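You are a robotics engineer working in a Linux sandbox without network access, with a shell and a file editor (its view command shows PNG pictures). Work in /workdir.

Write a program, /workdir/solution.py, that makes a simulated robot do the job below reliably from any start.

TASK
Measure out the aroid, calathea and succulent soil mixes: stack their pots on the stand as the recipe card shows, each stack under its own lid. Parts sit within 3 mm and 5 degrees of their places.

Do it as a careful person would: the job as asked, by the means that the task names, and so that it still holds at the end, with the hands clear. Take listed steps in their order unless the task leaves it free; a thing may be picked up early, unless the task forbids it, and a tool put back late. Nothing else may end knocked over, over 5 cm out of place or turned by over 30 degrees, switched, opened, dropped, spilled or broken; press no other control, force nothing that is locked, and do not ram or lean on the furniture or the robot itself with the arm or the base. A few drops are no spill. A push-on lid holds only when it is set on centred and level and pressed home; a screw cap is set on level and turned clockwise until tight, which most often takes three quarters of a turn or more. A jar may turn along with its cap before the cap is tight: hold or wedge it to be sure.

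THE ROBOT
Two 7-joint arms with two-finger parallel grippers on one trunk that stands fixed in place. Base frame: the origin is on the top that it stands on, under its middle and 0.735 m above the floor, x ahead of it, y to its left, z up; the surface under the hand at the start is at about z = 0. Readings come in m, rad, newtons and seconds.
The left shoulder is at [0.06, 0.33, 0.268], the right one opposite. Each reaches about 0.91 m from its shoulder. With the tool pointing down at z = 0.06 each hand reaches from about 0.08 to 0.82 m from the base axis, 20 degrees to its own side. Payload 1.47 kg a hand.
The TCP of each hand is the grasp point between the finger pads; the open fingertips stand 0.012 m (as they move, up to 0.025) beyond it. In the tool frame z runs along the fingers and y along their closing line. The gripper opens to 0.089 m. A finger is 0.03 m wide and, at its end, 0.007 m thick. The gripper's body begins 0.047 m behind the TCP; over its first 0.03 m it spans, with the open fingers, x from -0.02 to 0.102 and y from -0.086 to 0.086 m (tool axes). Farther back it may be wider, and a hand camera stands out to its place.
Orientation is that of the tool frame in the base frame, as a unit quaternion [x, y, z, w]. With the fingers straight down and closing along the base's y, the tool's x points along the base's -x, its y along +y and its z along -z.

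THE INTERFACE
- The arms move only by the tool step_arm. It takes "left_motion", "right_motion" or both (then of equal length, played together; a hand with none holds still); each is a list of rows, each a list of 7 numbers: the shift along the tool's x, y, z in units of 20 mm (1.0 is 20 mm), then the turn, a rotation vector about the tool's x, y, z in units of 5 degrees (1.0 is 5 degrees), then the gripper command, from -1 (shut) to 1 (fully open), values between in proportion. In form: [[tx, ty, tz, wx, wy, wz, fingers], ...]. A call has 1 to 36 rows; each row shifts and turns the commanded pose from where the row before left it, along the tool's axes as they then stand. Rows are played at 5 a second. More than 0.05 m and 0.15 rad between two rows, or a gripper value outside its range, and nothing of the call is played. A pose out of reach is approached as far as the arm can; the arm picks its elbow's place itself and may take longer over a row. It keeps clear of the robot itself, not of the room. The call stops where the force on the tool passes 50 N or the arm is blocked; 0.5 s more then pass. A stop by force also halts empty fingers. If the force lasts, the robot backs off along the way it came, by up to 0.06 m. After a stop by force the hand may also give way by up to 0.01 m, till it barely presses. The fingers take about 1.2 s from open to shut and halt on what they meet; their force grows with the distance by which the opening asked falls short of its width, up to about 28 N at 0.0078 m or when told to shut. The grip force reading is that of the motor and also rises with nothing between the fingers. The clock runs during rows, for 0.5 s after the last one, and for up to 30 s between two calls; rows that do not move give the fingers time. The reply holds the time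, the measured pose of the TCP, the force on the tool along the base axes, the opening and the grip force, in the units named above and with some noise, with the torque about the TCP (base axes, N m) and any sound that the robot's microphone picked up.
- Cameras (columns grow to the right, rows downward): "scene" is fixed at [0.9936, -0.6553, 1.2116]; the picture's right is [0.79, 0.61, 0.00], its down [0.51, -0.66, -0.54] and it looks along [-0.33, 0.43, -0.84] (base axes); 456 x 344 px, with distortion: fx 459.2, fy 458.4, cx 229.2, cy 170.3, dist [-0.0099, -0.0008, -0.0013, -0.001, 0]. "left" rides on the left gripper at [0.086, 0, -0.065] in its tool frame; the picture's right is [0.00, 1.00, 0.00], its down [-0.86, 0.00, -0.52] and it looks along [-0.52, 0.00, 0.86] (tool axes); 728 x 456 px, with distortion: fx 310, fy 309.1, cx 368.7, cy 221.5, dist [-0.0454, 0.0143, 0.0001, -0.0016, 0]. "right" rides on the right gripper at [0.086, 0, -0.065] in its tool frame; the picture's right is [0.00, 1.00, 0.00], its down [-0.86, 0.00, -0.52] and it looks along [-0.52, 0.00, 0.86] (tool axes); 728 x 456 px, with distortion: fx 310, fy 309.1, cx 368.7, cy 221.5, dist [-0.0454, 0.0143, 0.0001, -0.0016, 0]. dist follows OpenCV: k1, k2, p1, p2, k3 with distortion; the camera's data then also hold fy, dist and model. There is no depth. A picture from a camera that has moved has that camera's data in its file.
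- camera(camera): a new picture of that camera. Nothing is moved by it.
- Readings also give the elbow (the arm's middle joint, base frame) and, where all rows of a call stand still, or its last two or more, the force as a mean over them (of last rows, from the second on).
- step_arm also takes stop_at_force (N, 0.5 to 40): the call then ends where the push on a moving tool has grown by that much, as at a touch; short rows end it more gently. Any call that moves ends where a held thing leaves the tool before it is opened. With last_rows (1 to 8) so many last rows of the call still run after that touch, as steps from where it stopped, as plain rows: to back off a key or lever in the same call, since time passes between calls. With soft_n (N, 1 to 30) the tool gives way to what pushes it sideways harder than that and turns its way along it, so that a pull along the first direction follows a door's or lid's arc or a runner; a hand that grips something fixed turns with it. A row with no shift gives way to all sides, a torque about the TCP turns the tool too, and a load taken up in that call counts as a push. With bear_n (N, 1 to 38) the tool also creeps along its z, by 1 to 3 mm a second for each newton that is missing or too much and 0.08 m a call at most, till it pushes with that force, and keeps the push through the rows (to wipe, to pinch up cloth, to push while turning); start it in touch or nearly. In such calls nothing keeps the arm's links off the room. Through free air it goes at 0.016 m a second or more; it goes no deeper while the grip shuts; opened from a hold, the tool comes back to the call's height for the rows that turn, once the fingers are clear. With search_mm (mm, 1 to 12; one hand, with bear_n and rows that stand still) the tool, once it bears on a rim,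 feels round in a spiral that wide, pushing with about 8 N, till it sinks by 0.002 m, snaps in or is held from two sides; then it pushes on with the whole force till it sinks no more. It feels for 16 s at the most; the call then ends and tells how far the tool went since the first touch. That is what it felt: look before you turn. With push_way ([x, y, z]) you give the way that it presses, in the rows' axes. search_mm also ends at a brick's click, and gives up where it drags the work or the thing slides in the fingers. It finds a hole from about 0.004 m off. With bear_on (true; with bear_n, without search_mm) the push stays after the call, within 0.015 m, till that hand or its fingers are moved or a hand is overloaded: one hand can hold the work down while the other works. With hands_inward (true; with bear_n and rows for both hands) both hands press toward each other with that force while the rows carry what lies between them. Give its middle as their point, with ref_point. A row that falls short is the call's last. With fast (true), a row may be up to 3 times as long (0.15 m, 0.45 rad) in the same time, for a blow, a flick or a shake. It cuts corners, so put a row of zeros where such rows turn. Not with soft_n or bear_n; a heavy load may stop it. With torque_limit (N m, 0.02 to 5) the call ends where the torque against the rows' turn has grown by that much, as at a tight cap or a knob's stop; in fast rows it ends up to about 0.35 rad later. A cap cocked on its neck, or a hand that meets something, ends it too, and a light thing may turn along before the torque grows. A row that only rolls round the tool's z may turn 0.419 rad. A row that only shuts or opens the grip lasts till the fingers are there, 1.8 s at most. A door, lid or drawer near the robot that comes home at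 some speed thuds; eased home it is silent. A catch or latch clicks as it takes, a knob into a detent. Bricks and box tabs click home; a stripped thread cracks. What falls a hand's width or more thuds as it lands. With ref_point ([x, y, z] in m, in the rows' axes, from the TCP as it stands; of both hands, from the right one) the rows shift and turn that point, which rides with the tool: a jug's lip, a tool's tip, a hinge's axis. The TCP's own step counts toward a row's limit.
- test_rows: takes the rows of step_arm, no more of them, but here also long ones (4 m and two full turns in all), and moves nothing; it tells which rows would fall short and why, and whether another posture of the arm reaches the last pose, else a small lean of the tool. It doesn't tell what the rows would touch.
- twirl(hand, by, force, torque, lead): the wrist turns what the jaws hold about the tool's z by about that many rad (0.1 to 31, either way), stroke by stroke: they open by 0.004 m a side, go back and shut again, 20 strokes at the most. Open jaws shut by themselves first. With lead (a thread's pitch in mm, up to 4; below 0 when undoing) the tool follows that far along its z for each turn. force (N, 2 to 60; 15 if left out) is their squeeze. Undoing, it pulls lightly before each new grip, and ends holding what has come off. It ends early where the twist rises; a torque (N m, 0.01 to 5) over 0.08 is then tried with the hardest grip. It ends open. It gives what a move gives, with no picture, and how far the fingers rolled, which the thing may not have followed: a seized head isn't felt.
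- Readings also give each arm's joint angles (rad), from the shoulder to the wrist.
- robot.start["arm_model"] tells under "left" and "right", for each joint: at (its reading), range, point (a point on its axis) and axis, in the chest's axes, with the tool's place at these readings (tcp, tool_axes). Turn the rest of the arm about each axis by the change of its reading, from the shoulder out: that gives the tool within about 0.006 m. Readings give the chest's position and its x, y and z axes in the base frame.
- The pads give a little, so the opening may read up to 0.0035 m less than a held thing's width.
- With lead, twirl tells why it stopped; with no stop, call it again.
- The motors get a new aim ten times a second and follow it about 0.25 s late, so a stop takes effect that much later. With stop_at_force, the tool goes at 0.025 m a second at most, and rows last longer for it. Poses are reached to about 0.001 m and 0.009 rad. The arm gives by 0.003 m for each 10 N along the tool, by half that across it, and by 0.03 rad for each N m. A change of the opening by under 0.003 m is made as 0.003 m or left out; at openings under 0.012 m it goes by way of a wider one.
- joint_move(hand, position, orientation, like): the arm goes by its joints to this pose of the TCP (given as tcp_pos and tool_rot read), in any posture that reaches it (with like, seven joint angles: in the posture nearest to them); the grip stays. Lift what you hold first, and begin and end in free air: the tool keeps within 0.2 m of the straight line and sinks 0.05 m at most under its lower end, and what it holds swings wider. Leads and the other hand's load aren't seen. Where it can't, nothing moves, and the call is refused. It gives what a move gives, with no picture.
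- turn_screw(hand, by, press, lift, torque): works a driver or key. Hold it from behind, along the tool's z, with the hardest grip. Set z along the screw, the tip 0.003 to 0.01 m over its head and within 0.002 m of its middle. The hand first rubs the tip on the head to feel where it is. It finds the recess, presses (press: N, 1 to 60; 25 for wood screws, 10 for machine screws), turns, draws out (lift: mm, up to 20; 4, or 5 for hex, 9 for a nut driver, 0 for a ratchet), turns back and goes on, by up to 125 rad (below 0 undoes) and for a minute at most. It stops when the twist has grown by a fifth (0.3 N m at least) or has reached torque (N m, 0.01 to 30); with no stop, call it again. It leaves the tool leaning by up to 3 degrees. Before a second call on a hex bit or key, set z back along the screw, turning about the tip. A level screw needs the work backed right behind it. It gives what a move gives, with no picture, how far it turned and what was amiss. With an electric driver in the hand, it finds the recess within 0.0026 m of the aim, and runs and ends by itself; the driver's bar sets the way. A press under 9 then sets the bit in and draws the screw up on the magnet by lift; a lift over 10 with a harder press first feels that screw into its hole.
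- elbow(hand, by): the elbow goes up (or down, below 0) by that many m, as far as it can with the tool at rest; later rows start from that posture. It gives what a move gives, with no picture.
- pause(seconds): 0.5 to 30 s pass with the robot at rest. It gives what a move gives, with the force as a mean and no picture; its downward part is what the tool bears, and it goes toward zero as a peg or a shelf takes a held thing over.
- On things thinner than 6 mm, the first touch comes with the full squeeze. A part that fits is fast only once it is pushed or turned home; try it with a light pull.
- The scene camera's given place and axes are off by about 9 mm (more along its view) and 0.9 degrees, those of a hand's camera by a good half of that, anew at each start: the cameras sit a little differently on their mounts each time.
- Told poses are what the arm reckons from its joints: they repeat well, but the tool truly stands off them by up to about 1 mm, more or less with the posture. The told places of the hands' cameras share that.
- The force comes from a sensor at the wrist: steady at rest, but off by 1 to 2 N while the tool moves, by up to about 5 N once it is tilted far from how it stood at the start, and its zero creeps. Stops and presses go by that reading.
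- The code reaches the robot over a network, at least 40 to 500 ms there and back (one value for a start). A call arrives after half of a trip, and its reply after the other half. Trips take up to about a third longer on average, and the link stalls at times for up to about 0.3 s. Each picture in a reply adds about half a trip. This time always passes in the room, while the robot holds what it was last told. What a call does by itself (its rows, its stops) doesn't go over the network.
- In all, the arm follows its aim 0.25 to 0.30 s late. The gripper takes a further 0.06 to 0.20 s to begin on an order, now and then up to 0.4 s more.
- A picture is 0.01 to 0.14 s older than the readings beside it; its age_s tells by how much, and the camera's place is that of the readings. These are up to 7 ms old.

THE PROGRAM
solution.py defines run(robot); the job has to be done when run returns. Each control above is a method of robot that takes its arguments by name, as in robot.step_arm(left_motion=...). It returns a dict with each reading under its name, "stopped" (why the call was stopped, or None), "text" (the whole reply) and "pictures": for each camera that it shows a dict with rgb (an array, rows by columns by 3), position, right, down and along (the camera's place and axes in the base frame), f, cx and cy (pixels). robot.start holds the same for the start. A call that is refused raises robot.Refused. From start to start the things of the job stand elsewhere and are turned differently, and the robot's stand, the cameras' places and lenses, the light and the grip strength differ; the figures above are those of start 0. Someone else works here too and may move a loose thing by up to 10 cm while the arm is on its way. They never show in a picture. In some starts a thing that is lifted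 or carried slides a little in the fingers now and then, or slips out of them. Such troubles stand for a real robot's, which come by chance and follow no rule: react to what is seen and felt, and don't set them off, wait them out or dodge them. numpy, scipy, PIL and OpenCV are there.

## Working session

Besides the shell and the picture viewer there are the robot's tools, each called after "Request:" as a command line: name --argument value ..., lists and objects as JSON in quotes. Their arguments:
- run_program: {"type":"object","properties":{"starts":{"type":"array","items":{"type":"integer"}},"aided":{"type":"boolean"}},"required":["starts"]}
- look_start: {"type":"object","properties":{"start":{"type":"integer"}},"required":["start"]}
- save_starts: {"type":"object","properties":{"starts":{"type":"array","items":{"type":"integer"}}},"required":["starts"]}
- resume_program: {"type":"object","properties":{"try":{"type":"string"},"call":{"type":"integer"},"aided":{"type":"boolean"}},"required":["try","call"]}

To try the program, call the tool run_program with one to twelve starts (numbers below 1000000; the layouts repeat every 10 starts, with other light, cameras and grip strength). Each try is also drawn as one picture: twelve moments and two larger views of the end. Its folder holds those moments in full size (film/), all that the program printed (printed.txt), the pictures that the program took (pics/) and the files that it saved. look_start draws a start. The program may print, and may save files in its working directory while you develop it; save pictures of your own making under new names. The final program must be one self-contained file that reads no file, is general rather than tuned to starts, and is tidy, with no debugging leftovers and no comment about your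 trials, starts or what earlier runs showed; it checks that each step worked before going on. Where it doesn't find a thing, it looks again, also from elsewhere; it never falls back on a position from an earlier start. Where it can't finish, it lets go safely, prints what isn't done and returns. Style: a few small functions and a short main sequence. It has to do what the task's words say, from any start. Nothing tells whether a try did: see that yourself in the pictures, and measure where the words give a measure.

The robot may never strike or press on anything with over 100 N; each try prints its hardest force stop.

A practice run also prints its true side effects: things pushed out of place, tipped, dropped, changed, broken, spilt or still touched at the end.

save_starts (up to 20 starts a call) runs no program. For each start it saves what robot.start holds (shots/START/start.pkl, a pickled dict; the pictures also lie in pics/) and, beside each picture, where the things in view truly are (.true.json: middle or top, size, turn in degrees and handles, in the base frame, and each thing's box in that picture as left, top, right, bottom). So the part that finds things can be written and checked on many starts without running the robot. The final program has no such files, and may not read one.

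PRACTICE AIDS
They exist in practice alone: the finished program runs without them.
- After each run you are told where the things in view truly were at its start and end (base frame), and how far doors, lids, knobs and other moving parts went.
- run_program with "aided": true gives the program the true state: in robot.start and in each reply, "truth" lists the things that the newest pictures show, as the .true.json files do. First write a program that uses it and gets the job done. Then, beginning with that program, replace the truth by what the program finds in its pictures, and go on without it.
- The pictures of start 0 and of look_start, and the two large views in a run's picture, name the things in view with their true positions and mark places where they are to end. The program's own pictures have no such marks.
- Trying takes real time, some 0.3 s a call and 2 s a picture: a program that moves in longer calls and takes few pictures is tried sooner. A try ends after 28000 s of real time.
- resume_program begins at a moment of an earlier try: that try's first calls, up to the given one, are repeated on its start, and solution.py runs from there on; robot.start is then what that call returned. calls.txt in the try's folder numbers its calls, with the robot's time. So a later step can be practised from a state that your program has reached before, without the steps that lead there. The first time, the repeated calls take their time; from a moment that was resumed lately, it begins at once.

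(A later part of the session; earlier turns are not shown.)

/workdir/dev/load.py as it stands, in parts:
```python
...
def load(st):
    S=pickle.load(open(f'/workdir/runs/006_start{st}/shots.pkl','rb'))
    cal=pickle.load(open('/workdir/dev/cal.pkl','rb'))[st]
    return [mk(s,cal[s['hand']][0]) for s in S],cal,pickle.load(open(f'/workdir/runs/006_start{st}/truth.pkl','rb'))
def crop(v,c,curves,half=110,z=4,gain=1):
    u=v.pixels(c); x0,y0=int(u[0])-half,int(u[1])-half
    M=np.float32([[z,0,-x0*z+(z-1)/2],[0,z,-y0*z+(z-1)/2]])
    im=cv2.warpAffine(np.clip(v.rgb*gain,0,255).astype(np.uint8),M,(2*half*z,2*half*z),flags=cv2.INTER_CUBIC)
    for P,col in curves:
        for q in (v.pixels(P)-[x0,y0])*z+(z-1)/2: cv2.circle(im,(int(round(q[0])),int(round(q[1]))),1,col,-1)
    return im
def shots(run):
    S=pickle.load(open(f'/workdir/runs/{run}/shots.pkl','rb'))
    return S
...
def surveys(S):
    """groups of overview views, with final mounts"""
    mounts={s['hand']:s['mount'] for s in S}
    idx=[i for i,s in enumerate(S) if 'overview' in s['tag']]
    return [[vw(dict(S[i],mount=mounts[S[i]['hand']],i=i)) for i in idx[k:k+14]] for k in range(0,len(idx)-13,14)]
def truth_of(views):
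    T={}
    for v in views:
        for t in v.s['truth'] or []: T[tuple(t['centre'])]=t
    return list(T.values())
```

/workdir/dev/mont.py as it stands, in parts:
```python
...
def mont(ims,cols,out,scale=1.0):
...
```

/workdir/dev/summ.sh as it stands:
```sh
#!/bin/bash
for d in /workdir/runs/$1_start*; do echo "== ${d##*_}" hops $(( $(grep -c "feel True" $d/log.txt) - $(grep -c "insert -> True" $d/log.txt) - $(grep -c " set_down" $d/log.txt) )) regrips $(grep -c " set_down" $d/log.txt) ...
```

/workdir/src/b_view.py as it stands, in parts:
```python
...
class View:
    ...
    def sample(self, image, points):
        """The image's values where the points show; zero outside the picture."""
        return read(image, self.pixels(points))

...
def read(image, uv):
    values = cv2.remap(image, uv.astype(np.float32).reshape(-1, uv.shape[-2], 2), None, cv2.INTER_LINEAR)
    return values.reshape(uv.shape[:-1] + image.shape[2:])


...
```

Request:
run_program --starts '[70,71,72,73,74,75,76,77,78,79,86,87]'

```text
start 70: the program ran to its end; ended at 913 s after 554 calls; force stops 0; side effects: none; picture: runs/013_start70/film.png
truly, at the start (base frame, m): coco coir pot middle [0.566, -0.177, 0.027], turned -103.0 degrees; orchid bark pot middle [0.529, 0.101, 0.027], turned -161.0 degrees; perlite pot middle [0.556, 0.446, 0.027], turned -2.0 degrees; orchid bark pot middle [0.561, -0.421, 0.027], turned 147.0 degrees; charcoal pot middle [0.624, 0.124, 0.027], turned -23.0 degrees; aroid lid middle [0.438, 0.31, 0.019], turned -87.0 degrees; coco coir pot middle [0.474, -0.215, 0.027], turned -104.0 degrees; coco coir pot middle [0.392, 0.424, 0.027], turned -96.0 degrees; orchid bark pot middle [0.343, -0.315, 0.027], turned -92.0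 degrees; coco coir pot middle [0.474, 0.196, 0.027], turned 177.0 degrees; perlite pot middle [0.636, 0.042, 0.027], turned -20.0 degrees; calathea lid middle [0.566, 0.201, 0.019], turned 178.0 degrees; grit pot middle [0.358, 0.212, 0.027], turned -92.0 degrees; coco coir pot middle [0.32, 0.289, 0.025], turned 104.0 degrees; grit pot middle [0.538, -0.039, 0.027], turned 153.0 degrees; perlite pot middle [0.388, -0.19, 0.027], turned -59.0 degrees
truly, at the end (base frame, m): coco coir pot middle [0.402, -0.078, 0.051], turned -102.0 degrees; orchid bark pot middle [0.401, -0.078, 0.081], turned -161.0 degrees; perlite pot middle [0.401, 0.013, 0.171], turned -3.0 degrees; orchid bark pot middle [0.4, 0.014, 0.111], turned 147.0 degrees; charcoal pot middle [0.402, -0.079, 0.171], turned -23.0 degrees; aroid lid middle [0.402, -0.079, 0.193], turned -86.0 degrees; coco coir pot middle [0.401, 0.014, 0.051], turned -134.0 degrees; coco coir pot middle [0.401, 0.014, 0.081], turned -96.0 degrees; orchid bark pot middle [0.402, -0.079, 0.141], turned -92.0 degrees; coco coir pot middle [0.403, 0.106, 0.081], turned 132.0 degrees; perlite pot middle [0.402, -0.078, 0.111], turned 25.0 degrees; calathea lid middle [0.401, 0.012, 0.193], turned 178.0 degrees; grit pot middle [0.402, 0.106, 0.111], turned 178.0 degrees; coco coir pot middle [0.401, 0.013, 0.141], turned 106.0 degrees; grit pot middle [0.402, 0.106, 0.051], turned 152.0 degrees; perlite pot middle [0.402, 0.106, 0.141], turned 31.0 degrees
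The three stacks stand under their lids.

start 71: the program ran to its end; ended at 920 s after 505 calls; force stops 0; side effects: none; picture: runs/013_start71/film.png
truly, at the start (base frame, m): coco coir pot middle [0.527, -0.18, 0.027], turned -11.0 degrees; orchid bark pot middle [0.377, 0.321, 0.027], turned 36.0 degrees; perlite pot middle [0.508, 0.438, 0.027], turned -36.0 degrees; orchid bark pot middle [0.623, -0.275, 0.027], turned 24.0 degrees; charcoal pot middle [0.527, 0.086, 0.027], turned -12.0 degrees; aroid lid middle [0.36, 0.414, 0.019], turned -129.0 degrees; coco coir pot middle [0.537, -0.282, 0.027], turned 9.0 degrees; coco coir pot middle [0.62, 0.213, 0.027], turned 167.0 degrees; orchid bark pot middle [0.596, -0.384, 0.027], turned 91.0 degrees; coco coir pot middle [0.495, 0.319, 0.027], turned 90.0 degrees; perlite pot middle [0.56, -0.107, 0.027], turned 89.0 degrees; calathea lid middle [0.634, -0.052, 0.019], turned -18.0 degrees; grit pot middle [0.633, 0.395, 0.027], turned 35.0 degrees; coco coir pot middle [0.633, 0.086, 0.027], turned -2.0 degrees; grit pot middle [0.382, -0.238, 0.027], turned -14.0 degrees; perlite pot middle [0.384, -0.381, 0.027], turned -139.0 degrees
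truly, at the end (base frame, m): coco coir pot middle [0.402, 0.107, 0.081], turned -41.0 degrees; orchid bark pot middle [0.402, -0.076, 0.081], turned 36.0 degrees; perlite pot middle [0.401, 0.107, 0.141], turned -37.0 degrees; orchid bark pot middle [0.402, 0.015, 0.111], turned 23.0 degrees; charcoal pot middle [0.401, -0.075, 0.171], turned -13.0 degrees; aroid lid middle [0.401, -0.076, 0.193], turned -129.0 degrees; coco coir pot middle [0.402, 0.015, 0.141], turned 9.0 degrees; coco coir pot middle [0.402, -0.077, 0.051], turned 168.0 degrees; orchid bark pot middle [0.402, -0.075, 0.141], turned 91.0 degrees; coco coir pot middle [0.402, 0.016, 0.081], turned 90.0 degrees; perlite pot middle [0.402, -0.076, 0.111], turned 90.0 degrees; calathea lid middle [0.402, 0.015, 0.193], turned -17.0 degrees; grit pot middle [0.402, 0.107, 0.051], turned 35.0 degrees; coco coir pot middle [0.402, 0.015, 0.051], turned -2.0 degrees; grit pot middle [0.402, 0.108, 0.111], turned -14.0 degrees; perlite pot middle [0.401, 0.015, 0.171], turned -140.0 degrees
The three stacks stand under their lids.

start 72: the program ran to its end; ended at 911 s after 542 calls; force stops 0; side effects: none; picture: runs/013_start72/film.png
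truly, at the start (base frame, m): coco coir pot middle [0.527, -0.181, 0.027], turned 136.0 degrees; orchid bark pot middle [0.466, 0.247, 0.027], turned -91.0 degrees; perlite pot middle [0.437, 0.356, 0.027], turned -129.0 degrees; orchid bark pot middle [0.482, -0.264, 0.027], turned -64.0 degrees; charcoal pot middle [0.635, 0.023, 0.027], turned 142.0 degrees; aroid lid middle [0.594, 0.409, 0.019], turned -2.0 degrees; coco coir pot middle [0.352, -0.367, 0.027], turned -20.0 degrees; coco coir pot middle [0.335, 0.354, 0.027], turned -79.0 degrees; orchid bark pot middle [0.388, -0.28, 0.027], turned -146.0 degrees; coco coir pot middle [0.482, 0.464, 0.025], turned 37.0 degrees; perlite pot middle [0.478, -0.361, 0.027], turned -9.0 degrees; calathea lid middle [0.534, 0.039, 0.019], turned 104.0 degrees; grit pot middle [0.542, 0.328, 0.027], turned 123.0 degrees; coco coir pot middle [0.539, 0.128, 0.027], turned 76.0 degrees; grit pot middle [0.514, -0.077, 0.027], turned -55.0 degrees; perlite pot middle [0.388, -0.19, 0.027], turned -59.0 degrees
truly, at the end (base frame, m): coco coir pot middle [0.402, 0.016, 0.051], turned 122.0 degrees; orchid bark pot middle [0.402, -0.077, 0.141], turned -92.0 degrees; perlite pot middle [0.401, 0.107, 0.141], turned -129.0 degrees; orchid bark pot middle [0.401, -0.076, 0.081], turned -109.0 degrees; charcoal pot middle [0.402, -0.078, 0.171], turned 143.0 degrees; aroid lid middle [0.402, -0.078, 0.193], turned -3.0 degrees; coco coir pot middle [0.402, 0.016, 0.081], turned -35.0 degrees; coco coir pot middle [0.401, 0.015, 0.141], turned -79.0 degrees; orchid bark pot middle [0.402, 0.016, 0.111], turned 169.0 degrees; coco coir pot middle [0.401, 0.107, 0.081], turned -50.0 degrees; perlite pot middle [0.401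, 0.015, 0.171], turned -9.0 degrees; calathea lid middle [0.401, 0.015, 0.193], turned 104.0 degrees; grit pot middle [0.401, 0.107, 0.051], turned 123.0 degrees; coco coir pot middle [0.401, -0.077, 0.051], turned 120.0 degrees; grit pot middle [0.401, 0.106, 0.111], turned -56.0 degrees; perlite pot middle [0.401, -0.077, 0.111], turned 30.0 degrees
The three stacks stand under their lids.

start 73: the program ran to its end; ended at 1205 s after 572 calls; force stops 0; side effects: none; picture: runs/013_start73/film.png
truly, at the start (base frame, m): coco coir pot middle [0.635, -0.254, 0.027], turned 180.0 degrees; orchid bark pot middle [0.49, 0.261, 0.027], turned -30.0 degrees; perlite pot middle [0.633, 0.311, 0.027], turned 13.0 degrees; orchid bark pot middle [0.539, -0.274, 0.027], turned -95.0 degrees; charcoal pot middle [0.629, 0.08, 0.027], turned 104.0 degrees; aroid lid middle [0.503, 0.42, 0.019], turned 17.0 degrees; coco coir pot middle [0.342, -0.368, 0.027], turned 7.0 degrees; coco coir pot middle [0.357, 0.322, 0.027], turned 90.0 degrees; orchid bark pot middle [0.374, -0.203, 0.027], turned -12.0 degrees; coco coir pot middle [0.389, 0.22, 0.027], turned -109.0 degrees; perlite pot middle [0.477, -0.174, 0.027], turned -128.0 degrees; calathea lid middle [0.527, 0.115, 0.019], turned 65.0 degrees; grit pot middle [0.616, 0.401, 0.027], turned 22.0 degrees; coco coir pot middle [0.59, 0.229, 0.027], turned -170.0 degrees; grit pot middle [0.598, -0.386, 0.027], turned -163.0 degrees; perlite pot middle [0.57, -0.109, 0.027], turned 87.0 degrees
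truly, at the end (base frame, m): coco coir pot middle [0.402, -0.076, 0.051], turned 180.0 degrees; orchid bark pot middle [0.401, -0.076, 0.081], turned -30.0 degrees; perlite pot middle [0.401, 0.016, 0.171], turned 10.0 degrees; orchid bark pot middle [0.401, 0.016, 0.111], turned -95.0 degrees; charcoal pot middle [0.402, -0.076, 0.171], turned 103.0 degrees; aroid lid middle [0.402, -0.077, 0.193], turned 16.0 degrees; coco coir pot middle [0.401, 0.016, 0.141], turned 7.0 degrees; coco coir pot middle [0.401, 0.016, 0.081], turned 90.0 degrees; orchid bark pot middle [0.402, -0.077, 0.141], turned -9.0 degrees; coco coir pot middle [0.401, 0.107, 0.081], turned 175.0 degrees; perlite pot middle [0.402, 0.107, 0.141], turned -83.0 degrees; calathea lid middle [0.401, 0.015, 0.193], turned 64.0 degrees; grit pot middle [0.401, 0.107, 0.051], turned 51.0 degrees; coco coir pot middle [0.402, 0.015, 0.051], turned 175.0 degrees; grit pot middle [0.401, 0.107, 0.111], turned -163.0 degrees; perlite pot middle [0.401, -0.076, 0.111], turned 87.0 degrees
Setback: the bark was no longer in its place.
The three stacks stand under their lids.

start 74: the program ran to its end; ended at 998 s after 534 calls; force stops 0; side effects: none; picture: runs/013_start74/film.png
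truly, at the start (base frame, m): coco coir pot middle [0.625, 0.037, 0.027], turned 111.0 degrees; orchid bark pot middle [0.484, 0.27, 0.027], turned 127.0 degrees; perlite pot middle [0.493, 0.395, 0.027], turned -56.0 degrees; orchid bark pot middle [0.616, -0.216, 0.027], turned 16.0 degrees; charcoal pot middle [0.627, 0.259, 0.027], turned -122.0 degrees; aroid lid middle [0.618, 0.354, 0.019], turned 150.0 degrees; coco coir pot middle [0.55, -0.361, 0.027], turned -10.0 degrees; coco coir pot middle [0.313, 0.341, 0.023], turned 31.0 degrees; orchid bark pot middle [0.315, -0.235, 0.024], turned 139.0 degrees; coco coir pot middle [0.369, 0.468, 0.027], turned 25.0 degrees; perlite pot middle [0.476, -0.18, 0.027], turned 156.0 degrees; calathea lid middle [0.505, 0.03, 0.019], turned -95.0 degrees; grit pot middle [0.585, 0.435, 0.027], turned 11.0 degrees; coco coir pot middle [0.388, 0.256, 0.027], turned -52.0 degrees; grit pot middle [0.636, -0.051, 0.027], turned 33.0 degrees; perlite pot middle [0.5, -0.268, 0.027], turned 159.0 degrees
truly, at the end (base frame, m): coco coir pot middle [0.402, -0.027, 0.051], turned 156.0 degrees; orchid bark pot middle [0.402, 0.065, 0.111], turned 98.0 degrees; perlite pot middle [0.401, 0.157, 0.141], turned -55.0 degrees; orchid bark pot middle [0.402, -0.027, 0.081], turned 15.0 degrees; charcoal pot middle [0.402, -0.027, 0.171], turned -122.0 degrees; aroid lid middle [0.402, -0.027, 0.193], turned 150.0 degrees; coco coir pot middle [0.401, 0.157, 0.081], turned -10.0 degrees; coco coir pot middle [0.402, 0.065, 0.051], turned 62.0 degrees; orchid bark pot middle [0.401, -0.027, 0.141], turned 141.0 degrees; coco coir pot middle [0.402, 0.065, 0.141], turned 26.0 degrees; perlite pot middle [0.401, -0.027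, 0.111], turned -174.0 degrees; calathea lid middle [0.402, 0.065, 0.193], turned -95.0 degrees; grit pot middle [0.401, 0.157, 0.111], turned 42.0 degrees; coco coir pot middle [0.401, 0.066, 0.081], turned -142.0 degrees; grit pot middle [0.401, 0.157, 0.051], turned 32.0 degrees; perlite pot middle [0.402, 0.065, 0.171], turned 159.0 degrees
The three stacks stand under their lids.

start 75: the program ran to its end; ended at 962 s after 510 calls; force stops 0; side effects: none; picture: runs/013_start75/film.png
truly, at the start (base frame, m): coco coir pot middle [0.435, -0.291, 0.027], turned -151.0 degrees; orchid bark pot middle [0.611, 0.083, 0.027], turned -167.0 degrees; perlite pot middle [0.555, 0.305, 0.027], turned 80.0 degrees; orchid bark pot middle [0.617, -0.248, 0.027], turned -12.0 degrees; charcoal pot middle [0.513, 0.092, 0.027], turned -141.0 degrees; aroid lid middle [0.45, 0.442, 0.019], turned -137.0 degrees; coco coir pot middle [0.339, -0.368, 0.027], turned 88.0 degrees; coco coir pot middle [0.338, 0.307, 0.027], turned 140.0 degrees; orchid bark pot middle [0.569, -0.368, 0.027], turned -129.0 degrees; coco coir pot middle [0.389, 0.22, 0.027], turned -109.0 degrees; perlite pot middle [0.483, -0.19, 0.027], turned -72.0 degrees; calathea lid middle [0.555, -0.004, 0.019], turned -168.0 degrees; grit pot middle [0.593, 0.392, 0.027], turned -78.0 degrees; coco coir pot middle [0.449, 0.341, 0.027], turned -50.0 degrees; grit pot middle [0.576, -0.129, 0.027], turned -64.0 degrees; perlite pot middle [0.318, -0.281, 0.024], turned -30.0 degrees
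truly, at the end (base frame, m): coco coir pot middle [0.402, -0.077, 0.051], turned -152.0 degrees; orchid bark pot middle [0.401, -0.076, 0.081], turned -167.0 degrees; perlite pot middle [0.401, 0.108, 0.141], turned 81.0 degrees; orchid bark pot middle [0.4, 0.015, 0.111], turned -11.0 degrees; charcoal pot middle [0.402, -0.076, 0.171], turned -141.0 degrees; aroid lid middle [0.402, -0.076, 0.193], turned -136.0 degrees; coco coir pot middle [0.401, 0.016, 0.141], turned 133.0 degrees; coco coir pot middle [0.401, 0.015, 0.081], turned 140.0 degrees; orchid bark pot middle [0.401, -0.076, 0.141], turned -129.0 degrees; coco coir pot middle [0.401, 0.108, 0.081], turned 174.0 degrees; perlite pot middle [0.401, -0.076, 0.111], turned -42.0 degrees; calathea lid middle [0.401, 0.015, 0.193], turned -168.0 degrees; grit pot middle [0.402, 0.107, 0.051], turned -93.0 degrees; coco coir pot middle [0.401, 0.015, 0.051], turned -49.0 degrees; grit pot middle [0.401, 0.108, 0.111], turned -64.0 degrees; perlite pot middle [0.401, 0.015, 0.171], turned -31.0 degrees
The three stacks stand under their lids.

start 76: the program ran to its end; ended at 1054 s after 590 calls; force stops 0; side effects: none; picture: runs/013_start76/film.png
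truly, at the start (base frame, m): coco coir pot middle [0.342, -0.197, 0.027], turned 82.0 degrees; orchid bark pot middle [0.358, 0.31, 0.027], turned -106.0 degrees; perlite pot middle [0.588, 0.532, 0.027], turned 65.0 degrees; orchid bark pot middle [0.439, -0.279, 0.027], turned 9.0 degrees; charcoal pot middle [0.635, 0.197, 0.027], turned -80.0 degrees; aroid lid middle [0.569, 0.4, 0.019], turned -15.0 degrees; coco coir pot middle [0.549, -0.206, 0.027], turned -158.0 degrees; coco coir pot middle [0.551, 0.237, 0.027], turned -15.0 degrees; orchid bark pot middle [0.344, -0.277, 0.027], turned -16.0 degrees; coco coir pot middle [0.381, 0.392, 0.027], turned 178.0 degrees; perlite pot middle [0.63, -0.179, 0.027], turned 68.0 degrees; calathea lid middle [0.531, 0.16, 0.019], turned 6.0 degrees; grit pot middle [0.481, 0.413, 0.027], turned -22.0 degrees; coco coir pot middle [0.629, 0.321, 0.027], turned 17.0 degrees; grit pot middle [0.521, 0.029, 0.027], turned -15.0 degrees; perlite pot middle [0.388, -0.09, 0.027], turned -59.0 degrees
truly, at the end (base frame, m): coco coir pot middle [0.401, 0.023, 0.051], turned 127.0 degrees; orchid bark pot middle [0.401, 0.024, 0.141], turned 164.0 degrees; perlite pot middle [0.402, 0.208, 0.141], turned 65.0 degrees; orchid bark pot middle [0.4, 0.023, 0.081], turned 9.0 degrees; charcoal pot middle [0.402, 0.023, 0.171], turned -79.0 degrees; aroid lid middle [0.402, 0.024, 0.193], turned -15.0 degrees; coco coir pot middle [0.401, 0.115, 0.051], turned -158.0 degrees; coco coir pot middle [0.402, 0.207, 0.081], turned 60.0 degrees; orchid bark pot middle [0.402, 0.115, 0.111], turned -16.0 degrees; coco coir pot middle [0.402, 0.115, 0.141], turned 133.0 degrees; perlite pot middle [0.401, 0.023, 0.111],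 turned 68.0 degrees; calathea lid middle [0.402, 0.115, 0.193], turned 6.0 degrees; grit pot middle [0.402, 0.207, 0.051], turned -23.0 degrees; coco coir pot middle [0.401, 0.116, 0.081], turned 17.0 degrees; grit pot middle [0.402, 0.207, 0.111], turned -10.0 degrees; perlite pot middle [0.402, 0.115, 0.171], turned 10.0 degrees
Setback: the grit was no longer in its place.
The three stacks stand under their lids.

start 77: the program ran to its end; ended at 997 s after 580 calls; force stops 0; side effects: none; picture: runs/013_start77/film.png
truly, at the start (base frame, m): coco coir pot middle [0.578, -0.29, 0.027], turned 90.0 degrees; orchid bark pot middle [0.355, 0.121, 0.027], turned -36.0 degrees; perlite pot middle [0.484, 0.21, 0.027], turned 164.0 degrees; orchid bark pot middle [0.606, -0.43, 0.027], turned -70.0 degrees; charcoal pot middle [0.624, 0.006, 0.027], turned 82.0 degrees; aroid lid middle [0.531, 0.296, 0.019], turned 177.0 degrees; coco coir pot middle [0.614, -0.17, 0.027], turned 97.0 degrees; coco coir pot middle [0.487, 0.124, 0.027], turned -81.0 degrees; orchid bark pot middle [0.33, -0.4, 0.027], turned 170.0 degrees; coco coir pot middle [0.411, 0.296, 0.027], turned 9.0 degrees; perlite pot middle [0.477, -0.381, 0.027], turned -9.0 degrees; calathea lid middle [0.598, -0.085, 0.019], turned -69.0 degrees; grit pot middle [0.622, 0.269, 0.027], turned 77.0 degrees; coco coir pot middle [0.588, 0.165, 0.027], turned 110.0 degrees; grit pot middle [0.507, -0.195, 0.027], turned -77.0 degrees; perlite pot middle [0.363, -0.282, 0.027], turned 117.0 degrees
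truly, at the end (base frame, m): coco coir pot middle [0.401, -0.177, 0.051], turned 90.0 degrees; orchid bark pot middle [0.402, -0.084, 0.111], turned -112.0 degrees; perlite pot middle [0.401, 0.007, 0.141], turned 164.0 degrees; orchid bark pot middle [0.401, -0.177, 0.081], turned -70.0 degrees; charcoal pot middle [0.402, -0.177, 0.171], turned 82.0 degrees; aroid lid middle [0.401, -0.177, 0.193], turned 173.0 degrees; coco coir pot middle [0.401, -0.084, 0.051], turned 127.0 degrees; coco coir pot middle [0.401, 0.008, 0.081], turned -141.0 degrees; orchid bark pot middle [0.401, -0.177, 0.141], turned 170.0 degrees; coco coir pot middle [0.402, -0.085, 0.141], turned 9.0 degrees; perlite pot middle [0.401, -0.177, 0.111], turned -9.0 degrees; calathea lid middle [0.402, -0.085, 0.193], turned -69.0 degrees; grit pot middle [0.401, 0.007, 0.111], turned 77.0 degrees; coco coir pot middle [0.401, -0.084, 0.081], turned 110.0 degrees; grit pot middle [0.401, 0.007, 0.051], turned -77.0 degrees; perlite pot middle [0.402, -0.085, 0.171], turned -153.0 degrees
Setback: stopped in row 7 (left hand): the held thing left the tool; the commanded pose is now the measured one.
The three stacks stand under their lids.

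start 78: the program ran to its end; ended at 1090 s after 559 calls; force stops 0; side effects: none; picture: runs/013_start78/film.png
truly, at the start (base frame, m): coco coir pot middle [0.635, -0.201, 0.027], turned 0.0 degrees; orchid bark pot middle [0.599, 0.022, 0.027], turned 169.0 degrees; perlite pot middle [0.56, 0.317, 0.027], turned -160.0 degrees; orchid bark pot middle [0.579, -0.421, 0.027], turned -163.0 degrees; charcoal pot middle [0.366, 0.387, 0.027], turned -42.0 degrees; aroid lid middle [0.496, 0.403, 0.019], turned -22.0 degrees; coco coir pot middle [0.483, -0.28, 0.027], turned 140.0 degrees; coco coir pot middle [0.33, 0.302, 0.027], turned -98.0 degrees; orchid bark pot middle [0.427, -0.413, 0.027], turned -95.0 degrees; coco coir pot middle [0.389, 0.22, 0.027], turned -109.0 degrees; perlite pot middle [0.512, 0.032, 0.027], turned 109.0 degrees; calathea lid middle [0.374, -0.169, 0.019], turned -85.0 degrees; grit pot middle [0.584, 0.409, 0.027], turned -157.0 degrees; coco coir pot middle [0.574, 0.156, 0.027], turned -34.0 degrees; grit pot middle [0.615, -0.07, 0.027], turned -36.0 degrees; perlite pot middle [0.528, -0.09, 0.027], turned 113.0 degrees
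truly, at the end (base frame, m): coco coir pot middle [0.402, 0.014, 0.141], turned 0.0 degrees; orchid bark pot middle [0.402, -0.077, 0.081], turned -161.0 degrees; perlite pot middle [0.402, 0.014, 0.171], turned -160.0 degrees; orchid bark pot middle [0.401, -0.078, 0.141], turned -162.0 degrees; charcoal pot middle [0.401, -0.079, 0.171], turned -42.0 degrees; aroid lid middle [0.401, -0.079, 0.193], turned -23.0 degrees; coco coir pot middle [0.401, -0.078, 0.051], turned 140.0 degrees; coco coir pot middle [0.402, 0.015, 0.081], turned -128.0 degrees; orchid bark pot middle [0.402, 0.014, 0.111], turned -95.0 degrees; coco coir pot middle [0.402, 0.106, 0.081], turned 161.0 degrees; perlite pot middle [0.402, 0.106, 0.141], turned 109.0 degrees; calathea lid middle [0.403, 0.014, 0.193], turned -9.0 degrees; grit pot middle [0.402, 0.106, 0.051], turned 173.0 degrees; coco coir pot middle [0.402, 0.014, 0.051], turned -33.0 degrees; grit pot middle [0.402, 0.106, 0.111], turned -36.0 degrees; perlite pot middle [0.402, -0.078, 0.111], turned 113.0 degrees
The three stacks stand under their lids.

start 79: the program ran to its end; ended at 869 s after 519 calls; force stops 0; side effects: none; picture: runs/013_start79/film.png
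truly, at the start (base frame, m): coco coir pot middle [0.637, -0.066, 0.027], turned -14.0 degrees; orchid bark pot middle [0.504, 0.264, 0.027], turned -124.0 degrees; perlite pot middle [0.356, 0.407, 0.027], turned 166.0 degrees; orchid bark pot middle [0.601, -0.377, 0.027], turned -39.0 degrees; charcoal pot middle [0.613, 0.108, 0.027], turned 147.0 degrees; aroid lid middle [0.556, 0.465, 0.016], turned -56.0 degrees; coco coir pot middle [0.433, -0.412, 0.027], turned -95.0 degrees; coco coir pot middle [0.457, 0.398, 0.027], turned -178.0 degrees; orchid bark pot middle [0.368, -0.316, 0.027], turned -48.0 degrees; coco coir pot middle [0.364, 0.312, 0.027], turned 156.0 degrees; perlite pot middle [0.503, -0.287, 0.027], turned -62.0 degrees; calathea lid middle [0.55, -0.02, 0.019], turned 135.0 degrees; grit pot middle [0.593, 0.372, 0.027], turned -56.0 degrees; coco coir pot middle [0.597, 0.284, 0.027], turned -130.0 degrees; grit pot middle [0.513, -0.169, 0.027], turned -89.0 degrees; perlite pot middle [0.422, -0.183, 0.027], turned 36.0 degrees
truly, at the end (base frame, m): coco coir pot middle [0.401, -0.077, 0.051], turned -13.0 degrees; orchid bark pot middle [0.401, 0.014, 0.111], turned -124.0 degrees; perlite pot middle [0.402, 0.106, 0.141], turned 166.0 degrees; orchid bark pot middle [0.401, -0.077, 0.081], turned -39.0 degrees; charcoal pot middle [0.403, -0.078, 0.171], turned 147.0 degrees; aroid lid middle [0.403, -0.078, 0.193], turned -147.0 degrees; coco coir pot middle [0.401, 0.014, 0.141], turned -95.0 degrees; coco coir pot middle [0.402, 0.106, 0.081], turned -178.0 degrees; orchid bark pot middle [0.402, -0.078, 0.141], turned -48.0 degrees; coco coir pot middle [0.402, 0.014, 0.081], turned -158.0 degrees; perlite pot middle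 [0.402, -0.078, 0.111], turned -63.0 degrees; calathea lid middle [0.401, 0.014, 0.193], turned 135.0 degrees; grit pot middle [0.402, 0.107, 0.051], turned -56.0 degrees; coco coir pot middle [0.402, 0.015, 0.051], turned 170.0 degrees; grit pot middle [0.402, 0.106, 0.111], turned -89.0 degrees; perlite pot middle [0.401, 0.014, 0.171], turned 125.0 degrees
The three stacks stand under their lids.

start 86: the program ran to its end; ended at 1100 s after 589 calls; force stops 0; side effects: none; picture: runs/013_start86/film.png
truly, at the start (base frame, m): coco coir pot middle [0.342, -0.197, 0.027], turned 82.0 degrees; orchid bark pot middle [0.358, 0.31, 0.027], turned -106.0 degrees; perlite pot middle [0.588, 0.532, 0.027], turned 65.0 degrees; orchid bark pot middle [0.439, -0.279, 0.027], turned 9.0 degrees; charcoal pot middle [0.635, 0.197, 0.027], turned -80.0 degrees; aroid lid middle [0.569, 0.4, 0.019], turned -15.0 degrees; coco coir pot middle [0.549, -0.206, 0.027], turned -158.0 degrees; coco coir pot middle [0.551, 0.237, 0.027], turned -15.0 degrees; orchid bark pot middle [0.344, -0.277, 0.027], turned -16.0 degrees; coco coir pot middle [0.381, 0.392, 0.027], turned 178.0 degrees; perlite pot middle [0.63, -0.179, 0.027], turned 68.0 degrees; calathea lid middle [0.531, 0.16, 0.019], turned 6.0 degrees; grit pot middle [0.481, 0.413, 0.027], turned -22.0 degrees; coco coir pot middle [0.629, 0.321, 0.027], turned 17.0 degrees; grit pot middle [0.521, 0.029, 0.027], turned -15.0 degrees; perlite pot middle [0.388, -0.09, 0.027], turned -59.0 degrees
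truly, at the end (base frame, m): coco coir pot middle [0.402, 0.023, 0.051], turned 127.0 degrees; orchid bark pot middle [0.402, 0.023, 0.141], turned 164.0 degrees; perlite pot middle [0.401, 0.207, 0.141], turned 63.0 degrees; orchid bark pot middle [0.402, 0.023, 0.081], turned 9.0 degrees; charcoal pot middle [0.402, 0.023, 0.171], turned -80.0 degrees; aroid lid middle [0.402, 0.024, 0.193], turned -11.0 degrees; coco coir pot middle [0.401, 0.115, 0.051], turned -157.0 degrees; coco coir pot middle [0.402, 0.207, 0.081], turned 61.0 degrees; orchid bark pot middle [0.4, 0.116, 0.111], turned -12.0 degrees; coco coir pot middle [0.401, 0.115, 0.141], turned 133.0 degrees; perlite pot middle [0.402, 0.023, 0.111], turned 68.0 degrees; calathea lid middle [0.402, 0.115, 0.193], turned 6.0 degrees; grit pot middle [0.402, 0.207, 0.051], turned -23.0 degrees; coco coir pot middle [0.401, 0.115, 0.081], turned 18.0 degrees; grit pot middle [0.402, 0.207, 0.111], turned -14.0 degrees; perlite pot middle [0.401, 0.115, 0.171], turned 15.0 degrees
Setback: the grit was no longer in its place.
Setback: stopped in row 10 (right hand): the held thing left the tool; the commanded pose is now the measured one.
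The three stacks stand under their lids.

start 87: the program ran to its end; ended at 1153 s after 656 calls; force stops 0; side effects: none; picture: runs/013_start87/film.png
truly, at the start (base frame, m): coco coir pot middle [0.578, -0.29, 0.027], turned 90.0 degrees; orchid bark pot middle [0.355, 0.121, 0.027], turned -36.0 degrees; perlite pot middle [0.484, 0.21, 0.027], turned 164.0 degrees; orchid bark pot middle [0.606, -0.43, 0.027], turned -70.0 degrees; charcoal pot middle [0.624, 0.006, 0.027], turned 82.0 degrees; aroid lid middle [0.531, 0.296, 0.019], turned 177.0 degrees; coco coir pot middle [0.614, -0.17, 0.027], turned 97.0 degrees; coco coir pot middle [0.487, 0.124, 0.027], turned -81.0 degrees; orchid bark pot middle [0.33, -0.4, 0.027], turned 170.0 degrees; coco coir pot middle [0.411, 0.296, 0.027], turned 9.0 degrees; perlite pot middle [0.477, -0.381, 0.027], turned -9.0 degrees; calathea lid middle [0.598, -0.085, 0.019], turned -69.0 degrees; grit pot middle [0.622, 0.269, 0.027], turned 77.0 degrees; coco coir pot middle [0.588, 0.165, 0.027], turned 110.0 degrees; grit pot middle [0.507, -0.195, 0.027], turned -77.0 degrees; perlite pot middle [0.363, -0.282, 0.027], turned 117.0 degrees
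truly, at the end (base frame, m): coco coir pot middle [0.401, -0.177, 0.051], turned 90.0 degrees; orchid bark pot middle [0.402, -0.085, 0.111], turned -111.0 degrees; perlite pot middle [0.402, 0.007, 0.141], turned 162.0 degrees; orchid bark pot middle [0.401, -0.177, 0.081], turned -70.0 degrees; charcoal pot middle [0.403, -0.177, 0.171], turned 82.0 degrees; aroid lid middle [0.402, -0.178, 0.193], turned 176.0 degrees; coco coir pot middle [0.401, -0.085, 0.051], turned 128.0 degrees; coco coir pot middle [0.401, 0.006, 0.081], turned -141.0 degrees; orchid bark pot middle [0.402, -0.177, 0.141], turned 171.0 degrees; coco coir pot middle [0.403, -0.085, 0.141], turned 9.0 degrees; perlite pot middle [0.402, -0.177, 0.111], turned -4.0 degrees; calathea lid middle [0.403, -0.085, 0.193], turned -69.0 degrees; grit pot middle [0.401, 0.006, 0.111], turned 77.0 degrees; coco coir pot middle [0.402, -0.085, 0.081], turned 110.0 degrees; grit pot middle [0.4, 0.006, 0.051], turned -81.0 degrees; perlite pot middle [0.403, -0.085, 0.171], turned -153.0 degrees
Setback: the perlite was no longer in its place.
Setback: stopped in row 10 (right hand): the held thing left the tool; the commanded pose is now the measured one.
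The three stacks stand under their lids.
```

```bash
cd /workdir; cp -r src keep/src_013; bash dev/summ.sh 013; ls runs | tail -13
```

```text
== start70 hops 8 regrips 1 'left': 10, -160, -5, -43, 42), 'right': 21, -150, -5, -47, 46) cpu 54
== start71 hops 0 regrips 1 'left': 12, -144, -8, -43, 44), 'right': 22, -150, -6, -50, 43) cpu 53
== start72 hops 6 regrips 1 'left': 6, -157, -6, -43, 42), 'right': 23, -162, -7, -46, 45) cpu 54
== start73 hops 4 regrips 0 'left': 11, -157, -5, -46, 44), 'right': 21, -151, -7, -49, 45) cpu 62
 326   688 SETBACK in pick the bark was no longer in its place pic 99
== start74 hops 5 regrips 2 'left': 17, -159, -8, -47, 43), 'right': 20, -149, -2, -42, 43) cpu 56
== start75 hops 0 regrips 1 'left': 10, -154, -5, -43, 42), 'right': 24, -143, -6, -53, 45) cpu 52
== start76 hops 8 regrips 0 'left': 13, -142, -5, -48, 46), 'right': 8, -146, -5, -43, 43) cpu 72
 172   311 SETBACK in pick the grit was no longer in its place pic 54
== start77 hops 7 regrips 0 'left': -14, -135, -5, -42, 42), 'right': 20, -155, -8, -53, 46) cpu 59
 462   793 SETBACK in carry stopped in row 7 (left hand): the held thing left the tool; the commanded pose is now the measured one
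     at [524.4 191. 90.3] 0.0159
== start78 hops 10 regrips 0 'left': 10, -145, -7, -42, 44), 'right': 22, -145, -2, -46, 43) cpu 56
== start79 hops 3 regrips 1 'left': -1, -176, -9, -46, 42), 'right': 22, -146, -5, -46, 43) cpu 54
== start86 hops 0 regrips 1 'left': 13, -141, -5, -48, 46), 'right': 4, -138, -5, -43, 43) cpu 69
 270   504 SETBACK in pick the grit was no longer in its place pic 88
 526   977 SETBACK in carry stopped in row 10 (right hand): the held thing left the tool; the commanded pose is now the measured o
     at 545.6 -124.1 89.3] 0.0239
== start87 hops 14 regrips 0 'left': -15, -136, -5, -42, 42), 'right': 14, -137, -8, -48, 46) cpu 74
 301   506 SETBACK in refit the perlite was no longer in its place pic 88
 301   506 SETBACK in pick the perlite was no longer in its place pic 88
 590  1028 SETBACK in carry stopped in row 10 (right hand): the held thing left the tool; the commanded pose is now the measured o
     at [510.2 -22.6 89.4] 0.0125
012_start69
013_start70
013_start71
013_start72
013_start73
013_start74
013_start75
013_start76
013_start77
013_start78
013_start79
013_start86
013_start87
```

```bash
cd /workdir; cat dev/mont.py; cat > dev/b1.py <<'E'
exec(open('/workdir/dev/load.py').read())
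for st in (56,57,58,59):
    S=shots(f'011_start{st}'); V=surveys(S)[1]
    print(st,len(surveys(S)))
    for t in truth_of(V):
        if t['tilt']>2 or t['centre'][2]>0.029 or abs(t['centre'][2]-0.018)<0.0006: print('   ',t['name'],t['centre'],t['tilt'],{k:v for k,v in t.items() if k not in('name','centre','tilt','box')})
E
python3 dev/b1.py
```

```text
import cv2,numpy as np,pickle,sys
def mont(ims,cols,out,scale=1.0):
    h=max(i.shape[0] for i in ims); w=max(i.shape[1] for i in ims)
    rows=-(-len(ims)//cols)
    M=np.zeros((rows*h,cols*w,3),np.uint8)
    for k,i in enumerate(ims):
        M[k//cols*h:k//cols*h+i.shape[0],k%cols*w:k%cols*w+i.shape[1]]=i
    if scale!=1: M=cv2.resize(M,None,fx=scale,fy=scale,interpolation=cv2.INTER_AREA if scale<1 else cv2.INTER_CUBIC)
    cv2.imwrite(out,M[:,:,::-1])
56 3
    charcoal pot [0.697, 0.423, -0.717] 180 {'size': [0.052, 0.052, 0.036], 'yaw': 61.0, 'foot_top_z': [-0.735, -0.699]}
    grit pot [0.612, 0.192, 0.035] 90 {'size': [0.052, 0.052, 0.036], 'yaw': 49.0, 'foot_top_z': [0.009, 0.061]}
    grit pot [0.643, 0.525, 0.035] 91 {'size': [0.052, 0.052, 0.036], 'yaw': 94.0, 'foot_top_z': [0.0, 0.07]}
57 3
    orchid bark pot [0.583, -0.259, 0.06] 9 {'size': [0.052, 0.052, 0.036], 'yaw': -79.0, 'foot_top_z': [0.037, 0.083]}
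    charcoal pot [0.519, 0.31, 0.047] 0 {'size': [0.052, 0.052, 0.036], 'yaw': -23.0, 'foot_top_z': [0.029, 0.065]}
    coco coir pot [1.55, 0.485, -0.709] 90 {'size': [0.052, 0.052, 0.036], 'yaw': 61.0, 'foot_top_z': [-0.737, -0.681]}
    coco coir pot [0.402, 0.101, 0.035] 90 {'size': [0.052, 0.052, 0.036], 'yaw': 166.0, 'foot_top_z': [0.001, 0.069]}
    perlite pot [0.502, -0.165, 0.06] 11 {'size': [0.052, 0.052, 0.036], 'yaw': -11.0, 'foot_top_z': [0.036, 0.084]}
    grit pot [0.482, 0.194, 0.06] 8 {'size': [0.052, 0.052, 0.036], 'yaw': 93.0, 'foot_top_z': [0.037, 0.083]}
58 3
    perlite pot [0.507, 0.013, 0.06] 10 {'size': [0.052, 0.052, 0.036], 'yaw': 166.0, 'foot_top_z': [0.038, 0.083]}
    charcoal pot [0.575, 0.148, 0.06] 10 {'size': [0.052, 0.052, 0.036], 'yaw': -96.0, 'foot_top_z': [0.036, 0.084]}
    coco coir pot [0.482, -0.166, 0.035] 90 {'size': [0.052, 0.052, 0.036], 'yaw': -87.0, 'foot_top_z': [0.009, 0.062]}
    perlite pot [0.568, -0.514, 0.018] 0 {'size': [0.052, 0.052, 0.036], 'yaw': 79.0, 'foot_top_z': [0.0, 0.036]}
59 3
    aroid lid [0.556, 0.465, 0.016] 19 {'size': [0.053, 0.053, 0.02], 'yaw': -56.0, 'foot_top_z': [-0.005, 0.037]}
    coco coir pot [0.594, -0.154, 0.035] 90 {'size': [0.052, 0.052, 0.036], 'yaw': 61.0, 'foot_top_z': [0.007, 0.063]}
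    coco coir pot [1.326, -2.607, -0.709] 89 {'size': [0.052, 0.052, 0.036], 'yaw': -129.0, 'foot_top_z': [-0.746, -0.672]}
    grit pot [0.504, 0.263, 0.06] 10 {'size': [0.052, 0.052, 0.036], 'yaw': -15.0, 'foot_top_z': [0.036, 0.084]}
    perlite pot [0.579, -0.298, 0.035] 90 {'size': [0.052, 0.052, 0.036], 'yaw': -110.0, 'foot_top_z': [0.003, 0.067]}
```

```bash
cd /workdir; cat > dev/b2.py <<'E'
exec(open('/workdir/dev/load.py').read())
ims=[]
for st,c in ((56,[0.612,0.192,0.035]),(57,[0.402,0.101,0.035]),(58,[0.482,-0.166,0.035]),(59,[0.579,-0.298,0.035]),(57,[0.583,-0.259,0.06]),(57,[0.519,0.31,0.047])):
    S=shots(f'011_start{st}'); V=surveys(S)[1]; c=np.array(c)
    W=[v for v in V if v.sample(v.clear,c[None]).min()>0.9]
    W=sorted(W,key=lambda v:np.linalg.norm(v.place-c))[:6]
    ims+=[crop(v,c,[],half=50,z=2) for v in W]+[np.zeros((200,200,3),np.uint8)]*(6-len(W))
mont(ims,6,'/workdir/v/a.png')
E
python3 dev/b2.py
```

```text
(no output)
```

View /workdir/v/a.png

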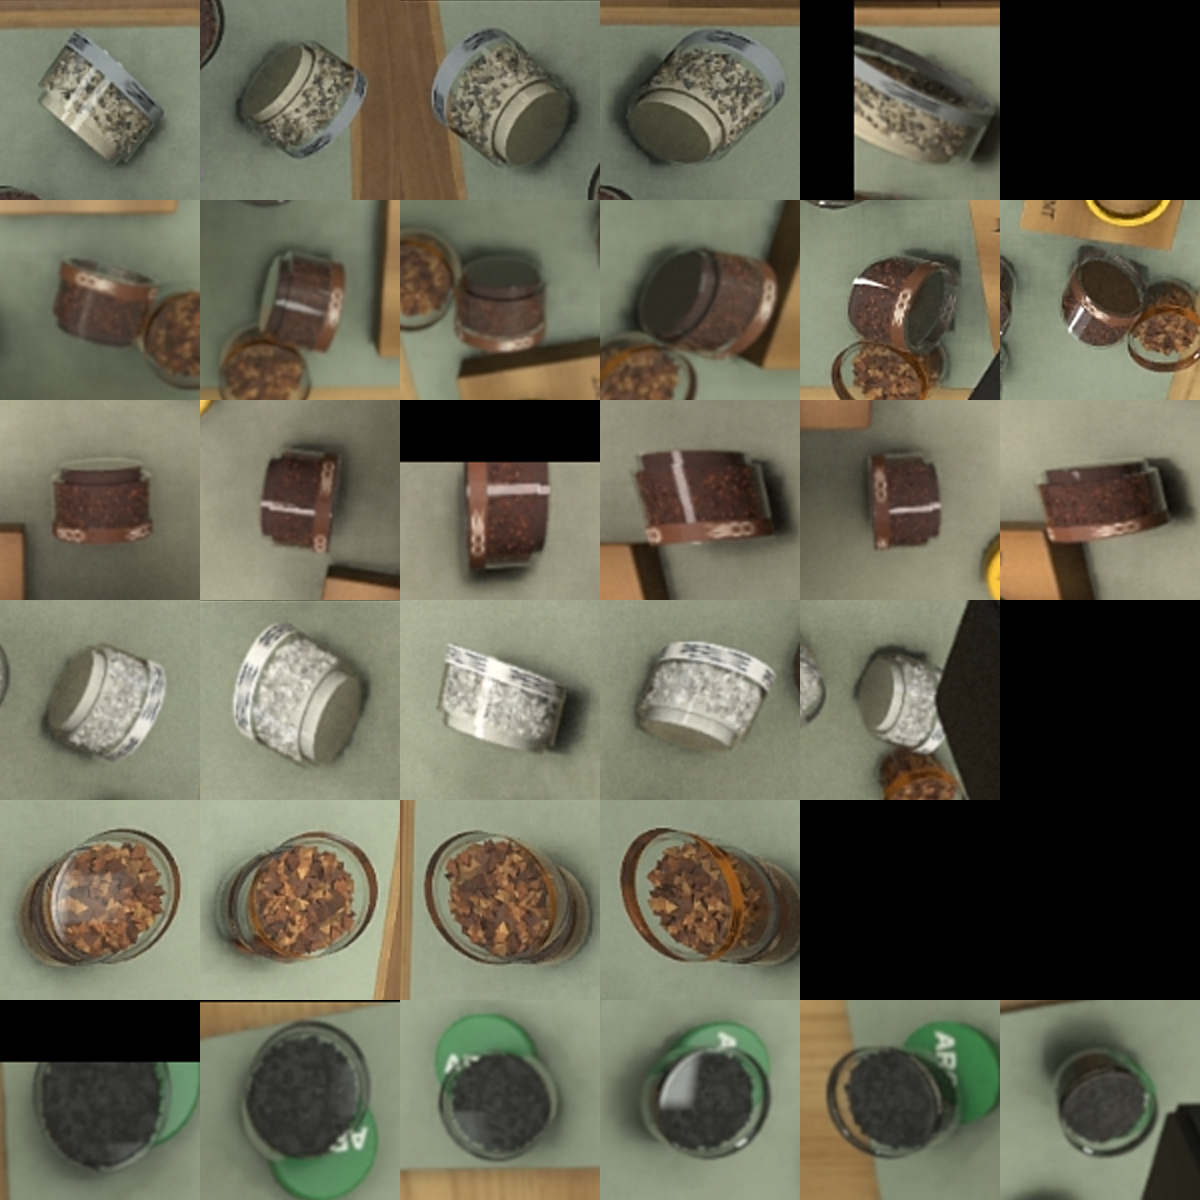

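```bash
cd /workdir; for f in $(grep -l "left the tool" runs/01[0-3]*/log.txt | grep -v 011_); do echo "== $f"; grep -B4 "STOP.*left the tool" $f | grep -v "see_held\|truth" | cut -c1-170; n=$(grep "STOP.*left the tool" $f | head -1 | awk '{print $1}'); sed -n "$((n-3)),$((n+1))p" $(dirname $f)/calls.txt | tr '\n' ';'; echo; done
```

```text
== runs/010_start41/log.txt
 445   723    pick -> yaw 180 op 52.8 j1 0.81 held foot[-0.5 -0.  30.9] pitch0.0 s0.48
 445   723 place mix 0 seat [402.4 -77.6 183. ]
 445   728 SOUND ['heard: thud']
 446   728 STOP left stopped in row 19 (left hand): the held thing left the tool; the commanded pose is now the measured one [513.4 238.7 128.9] 0.0224
443 721.5 s step_arm;444 723.3 s step_arm;445 723.4 s camera;446 727.8 s step_arm;447 729.1 s step_arm;
== runs/010_start42/log.txt
  75   169    pick -> yaw 135 op 51.6 j1 0.88 held foot[-0.2  0.  30.2] pitch0.3 s0.66
  75   169 place mix 0 seat [402.5 -77.8  33. ]
  76   171 STOP left stopped in row 5 (left hand): the held thing left the tool; the commanded pose is now the measured one [513.5  87.3  90.2] 0.0065
--
 473   880    pick -> yaw 180 op 52.9 j1 0.59 held foot[-0.3  0.  31.5] pitch0.0 s0.60
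 473   880 place mix 0 seat [403.1 -78.2 183. ]
 473   883 SOUND ['heard: thud']
 474   883 STOP left stopped in row 10 (left hand): the held thing left the tool; the commanded pose is now the measured one [562.8 243.8 129.9] 0.0092
73 166.7 s step_arm;74 168.6 s step_arm;75 168.7 s camera;76 170.8 s step_arm;77 172.0 s step_arm;
== runs/010_start44/log.txt
 248   450    pick -> yaw 135 op 52.0 j1 0.83 held foot[ 0.1  0.  30.8] pitch-0.2 s0.57
 248   450 place mix 1 seat [401.5  65.5  63. ]
 249   453 STOP left stopped in row 9 (left hand): the held thing left the tool; the commanded pose is now the measured one [501.5 163.3  90.3] 0.0328
--
 503   886    pick -> yaw -180 op 52.0 j1 0.74 held foot[-0.4  0.  31. ] pitch0.1 s0.33
 503   886 place mix 1 seat [402.4  64.8 153. ]
 504   888 STOP right stopped in row 5 (right hand): the held thing left the tool; the commanded pose is now the measured one [ 519.  -268.1  100.1] 0.018
246 448.7 s step_arm;247 450.5 s step_arm;248 450.5 s camera;249 453.1 s step_arm;250 454.4 s step_arm;
== runs/012_start60/log.txt
 314   552    refit -> bark top[ 564.  -420.9   45. ] tilt0 s0.45
 318   558    pick -> yaw -180 op 52.0 j1 0.51 held foot[-0.2  0.  31.1] pitch-0.1 s0.38
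 318   558 carry [510.   16.6 510.   16.6]
 319   563 STOP right stopped in row 19 (right hand): the held thing left the tool; the commanded pose is now the measured one [509.2  14.4  89.5] 0.0212
316 555.9 s step_arm;317 557.8 s step_arm;318 558.0 s camera;319 562.7 s step_arm;320 564.0 s step_arm;
== runs/012_start67/log.txt
 342   684    refit -> coir top[411.  296.6  45. ] tilt0 s0.65
 346   691    pick -> yaw 180 op 51.3 j1 0.87 held foot[-0.1 -0.  30.6] pitch0.2 s0.68
 346   691 carry [510.   95.6 510.  -84.4]
 348   698 STOP left stopped in row 8 (left hand): the held thing left the tool; the commanded pose is now the measured one [510.  -76.6  90.1] 0.0228
345 691.2 s step_arm;346 691.5 s camera;347 695.7 s step_arm;348 698.0 s step_arm;349 699.6 s step_arm;
== runs/013_start77/log.txt
 457   785    refit -> aroid top[529.6 296.5  29. ] tilt0 s0.53
 461   790    pick -> yaw 180 op 52.8 j1 0.70 held foot[ 0.6  0.  31.5] pitch0.0 s0.58
 461   790 carry [ 510.  -125.4  510.  -140. ]
 462   793 STOP left stopped in row 7 (left hand): the held thing left the tool; the commanded pose is now the measured one [524.4 191.   90.3] 0.0159
459 788.2 s step_arm;460 790.1 s step_arm;461 790.3 s camera;462 792.8 s step_arm;463 794.1 s step_arm;
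== runs/013_start86/log.txt
 521   968    refit -> succulent top[ 572.  -301.3   29. ] tilt0 s0.62
 525   974    pick -> yaw -180 op 52.4 j1 0.63 held foot[-0.   0.  30.8] pitch0.0 s0.67
 525   974 carry [530.   -5.4 510.  140. ]
 526   977 STOP right stopped in row 10 (right hand): the held thing left the tool; the commanded pose is now the measured one [ 545.6 -124.1   89.3] 0.0239
523 971.8 s step_arm;524 973.7 s step_arm;525 973.9 s camera;526 976.8 s step_arm;527 978.2 s step_arm;
== runs/013_start87/log.txt
 584  1016    refit -> succulent top[ 469.2 -489.    29. ] tilt0 s0.67
 588  1022    pick -> yaw -180 op 52.5 j1 0.53 held foot[ 0.5 -0.  30.9] pitch-0.1 s0.70
 588  1022 carry [ 510.  -224.9  510.     7.1]
 590  1028 STOP right stopped in row 10 (right hand): the held thing left the tool; the commanded pose is now the measured one [510.2 -22.6  89.4] 0.0125
587 1021.5 s step_arm;588 1021.6 s camera;589 1025.7 s step_arm;590 1028.2 s step_arm;591 1030.2 s step_arm;
```

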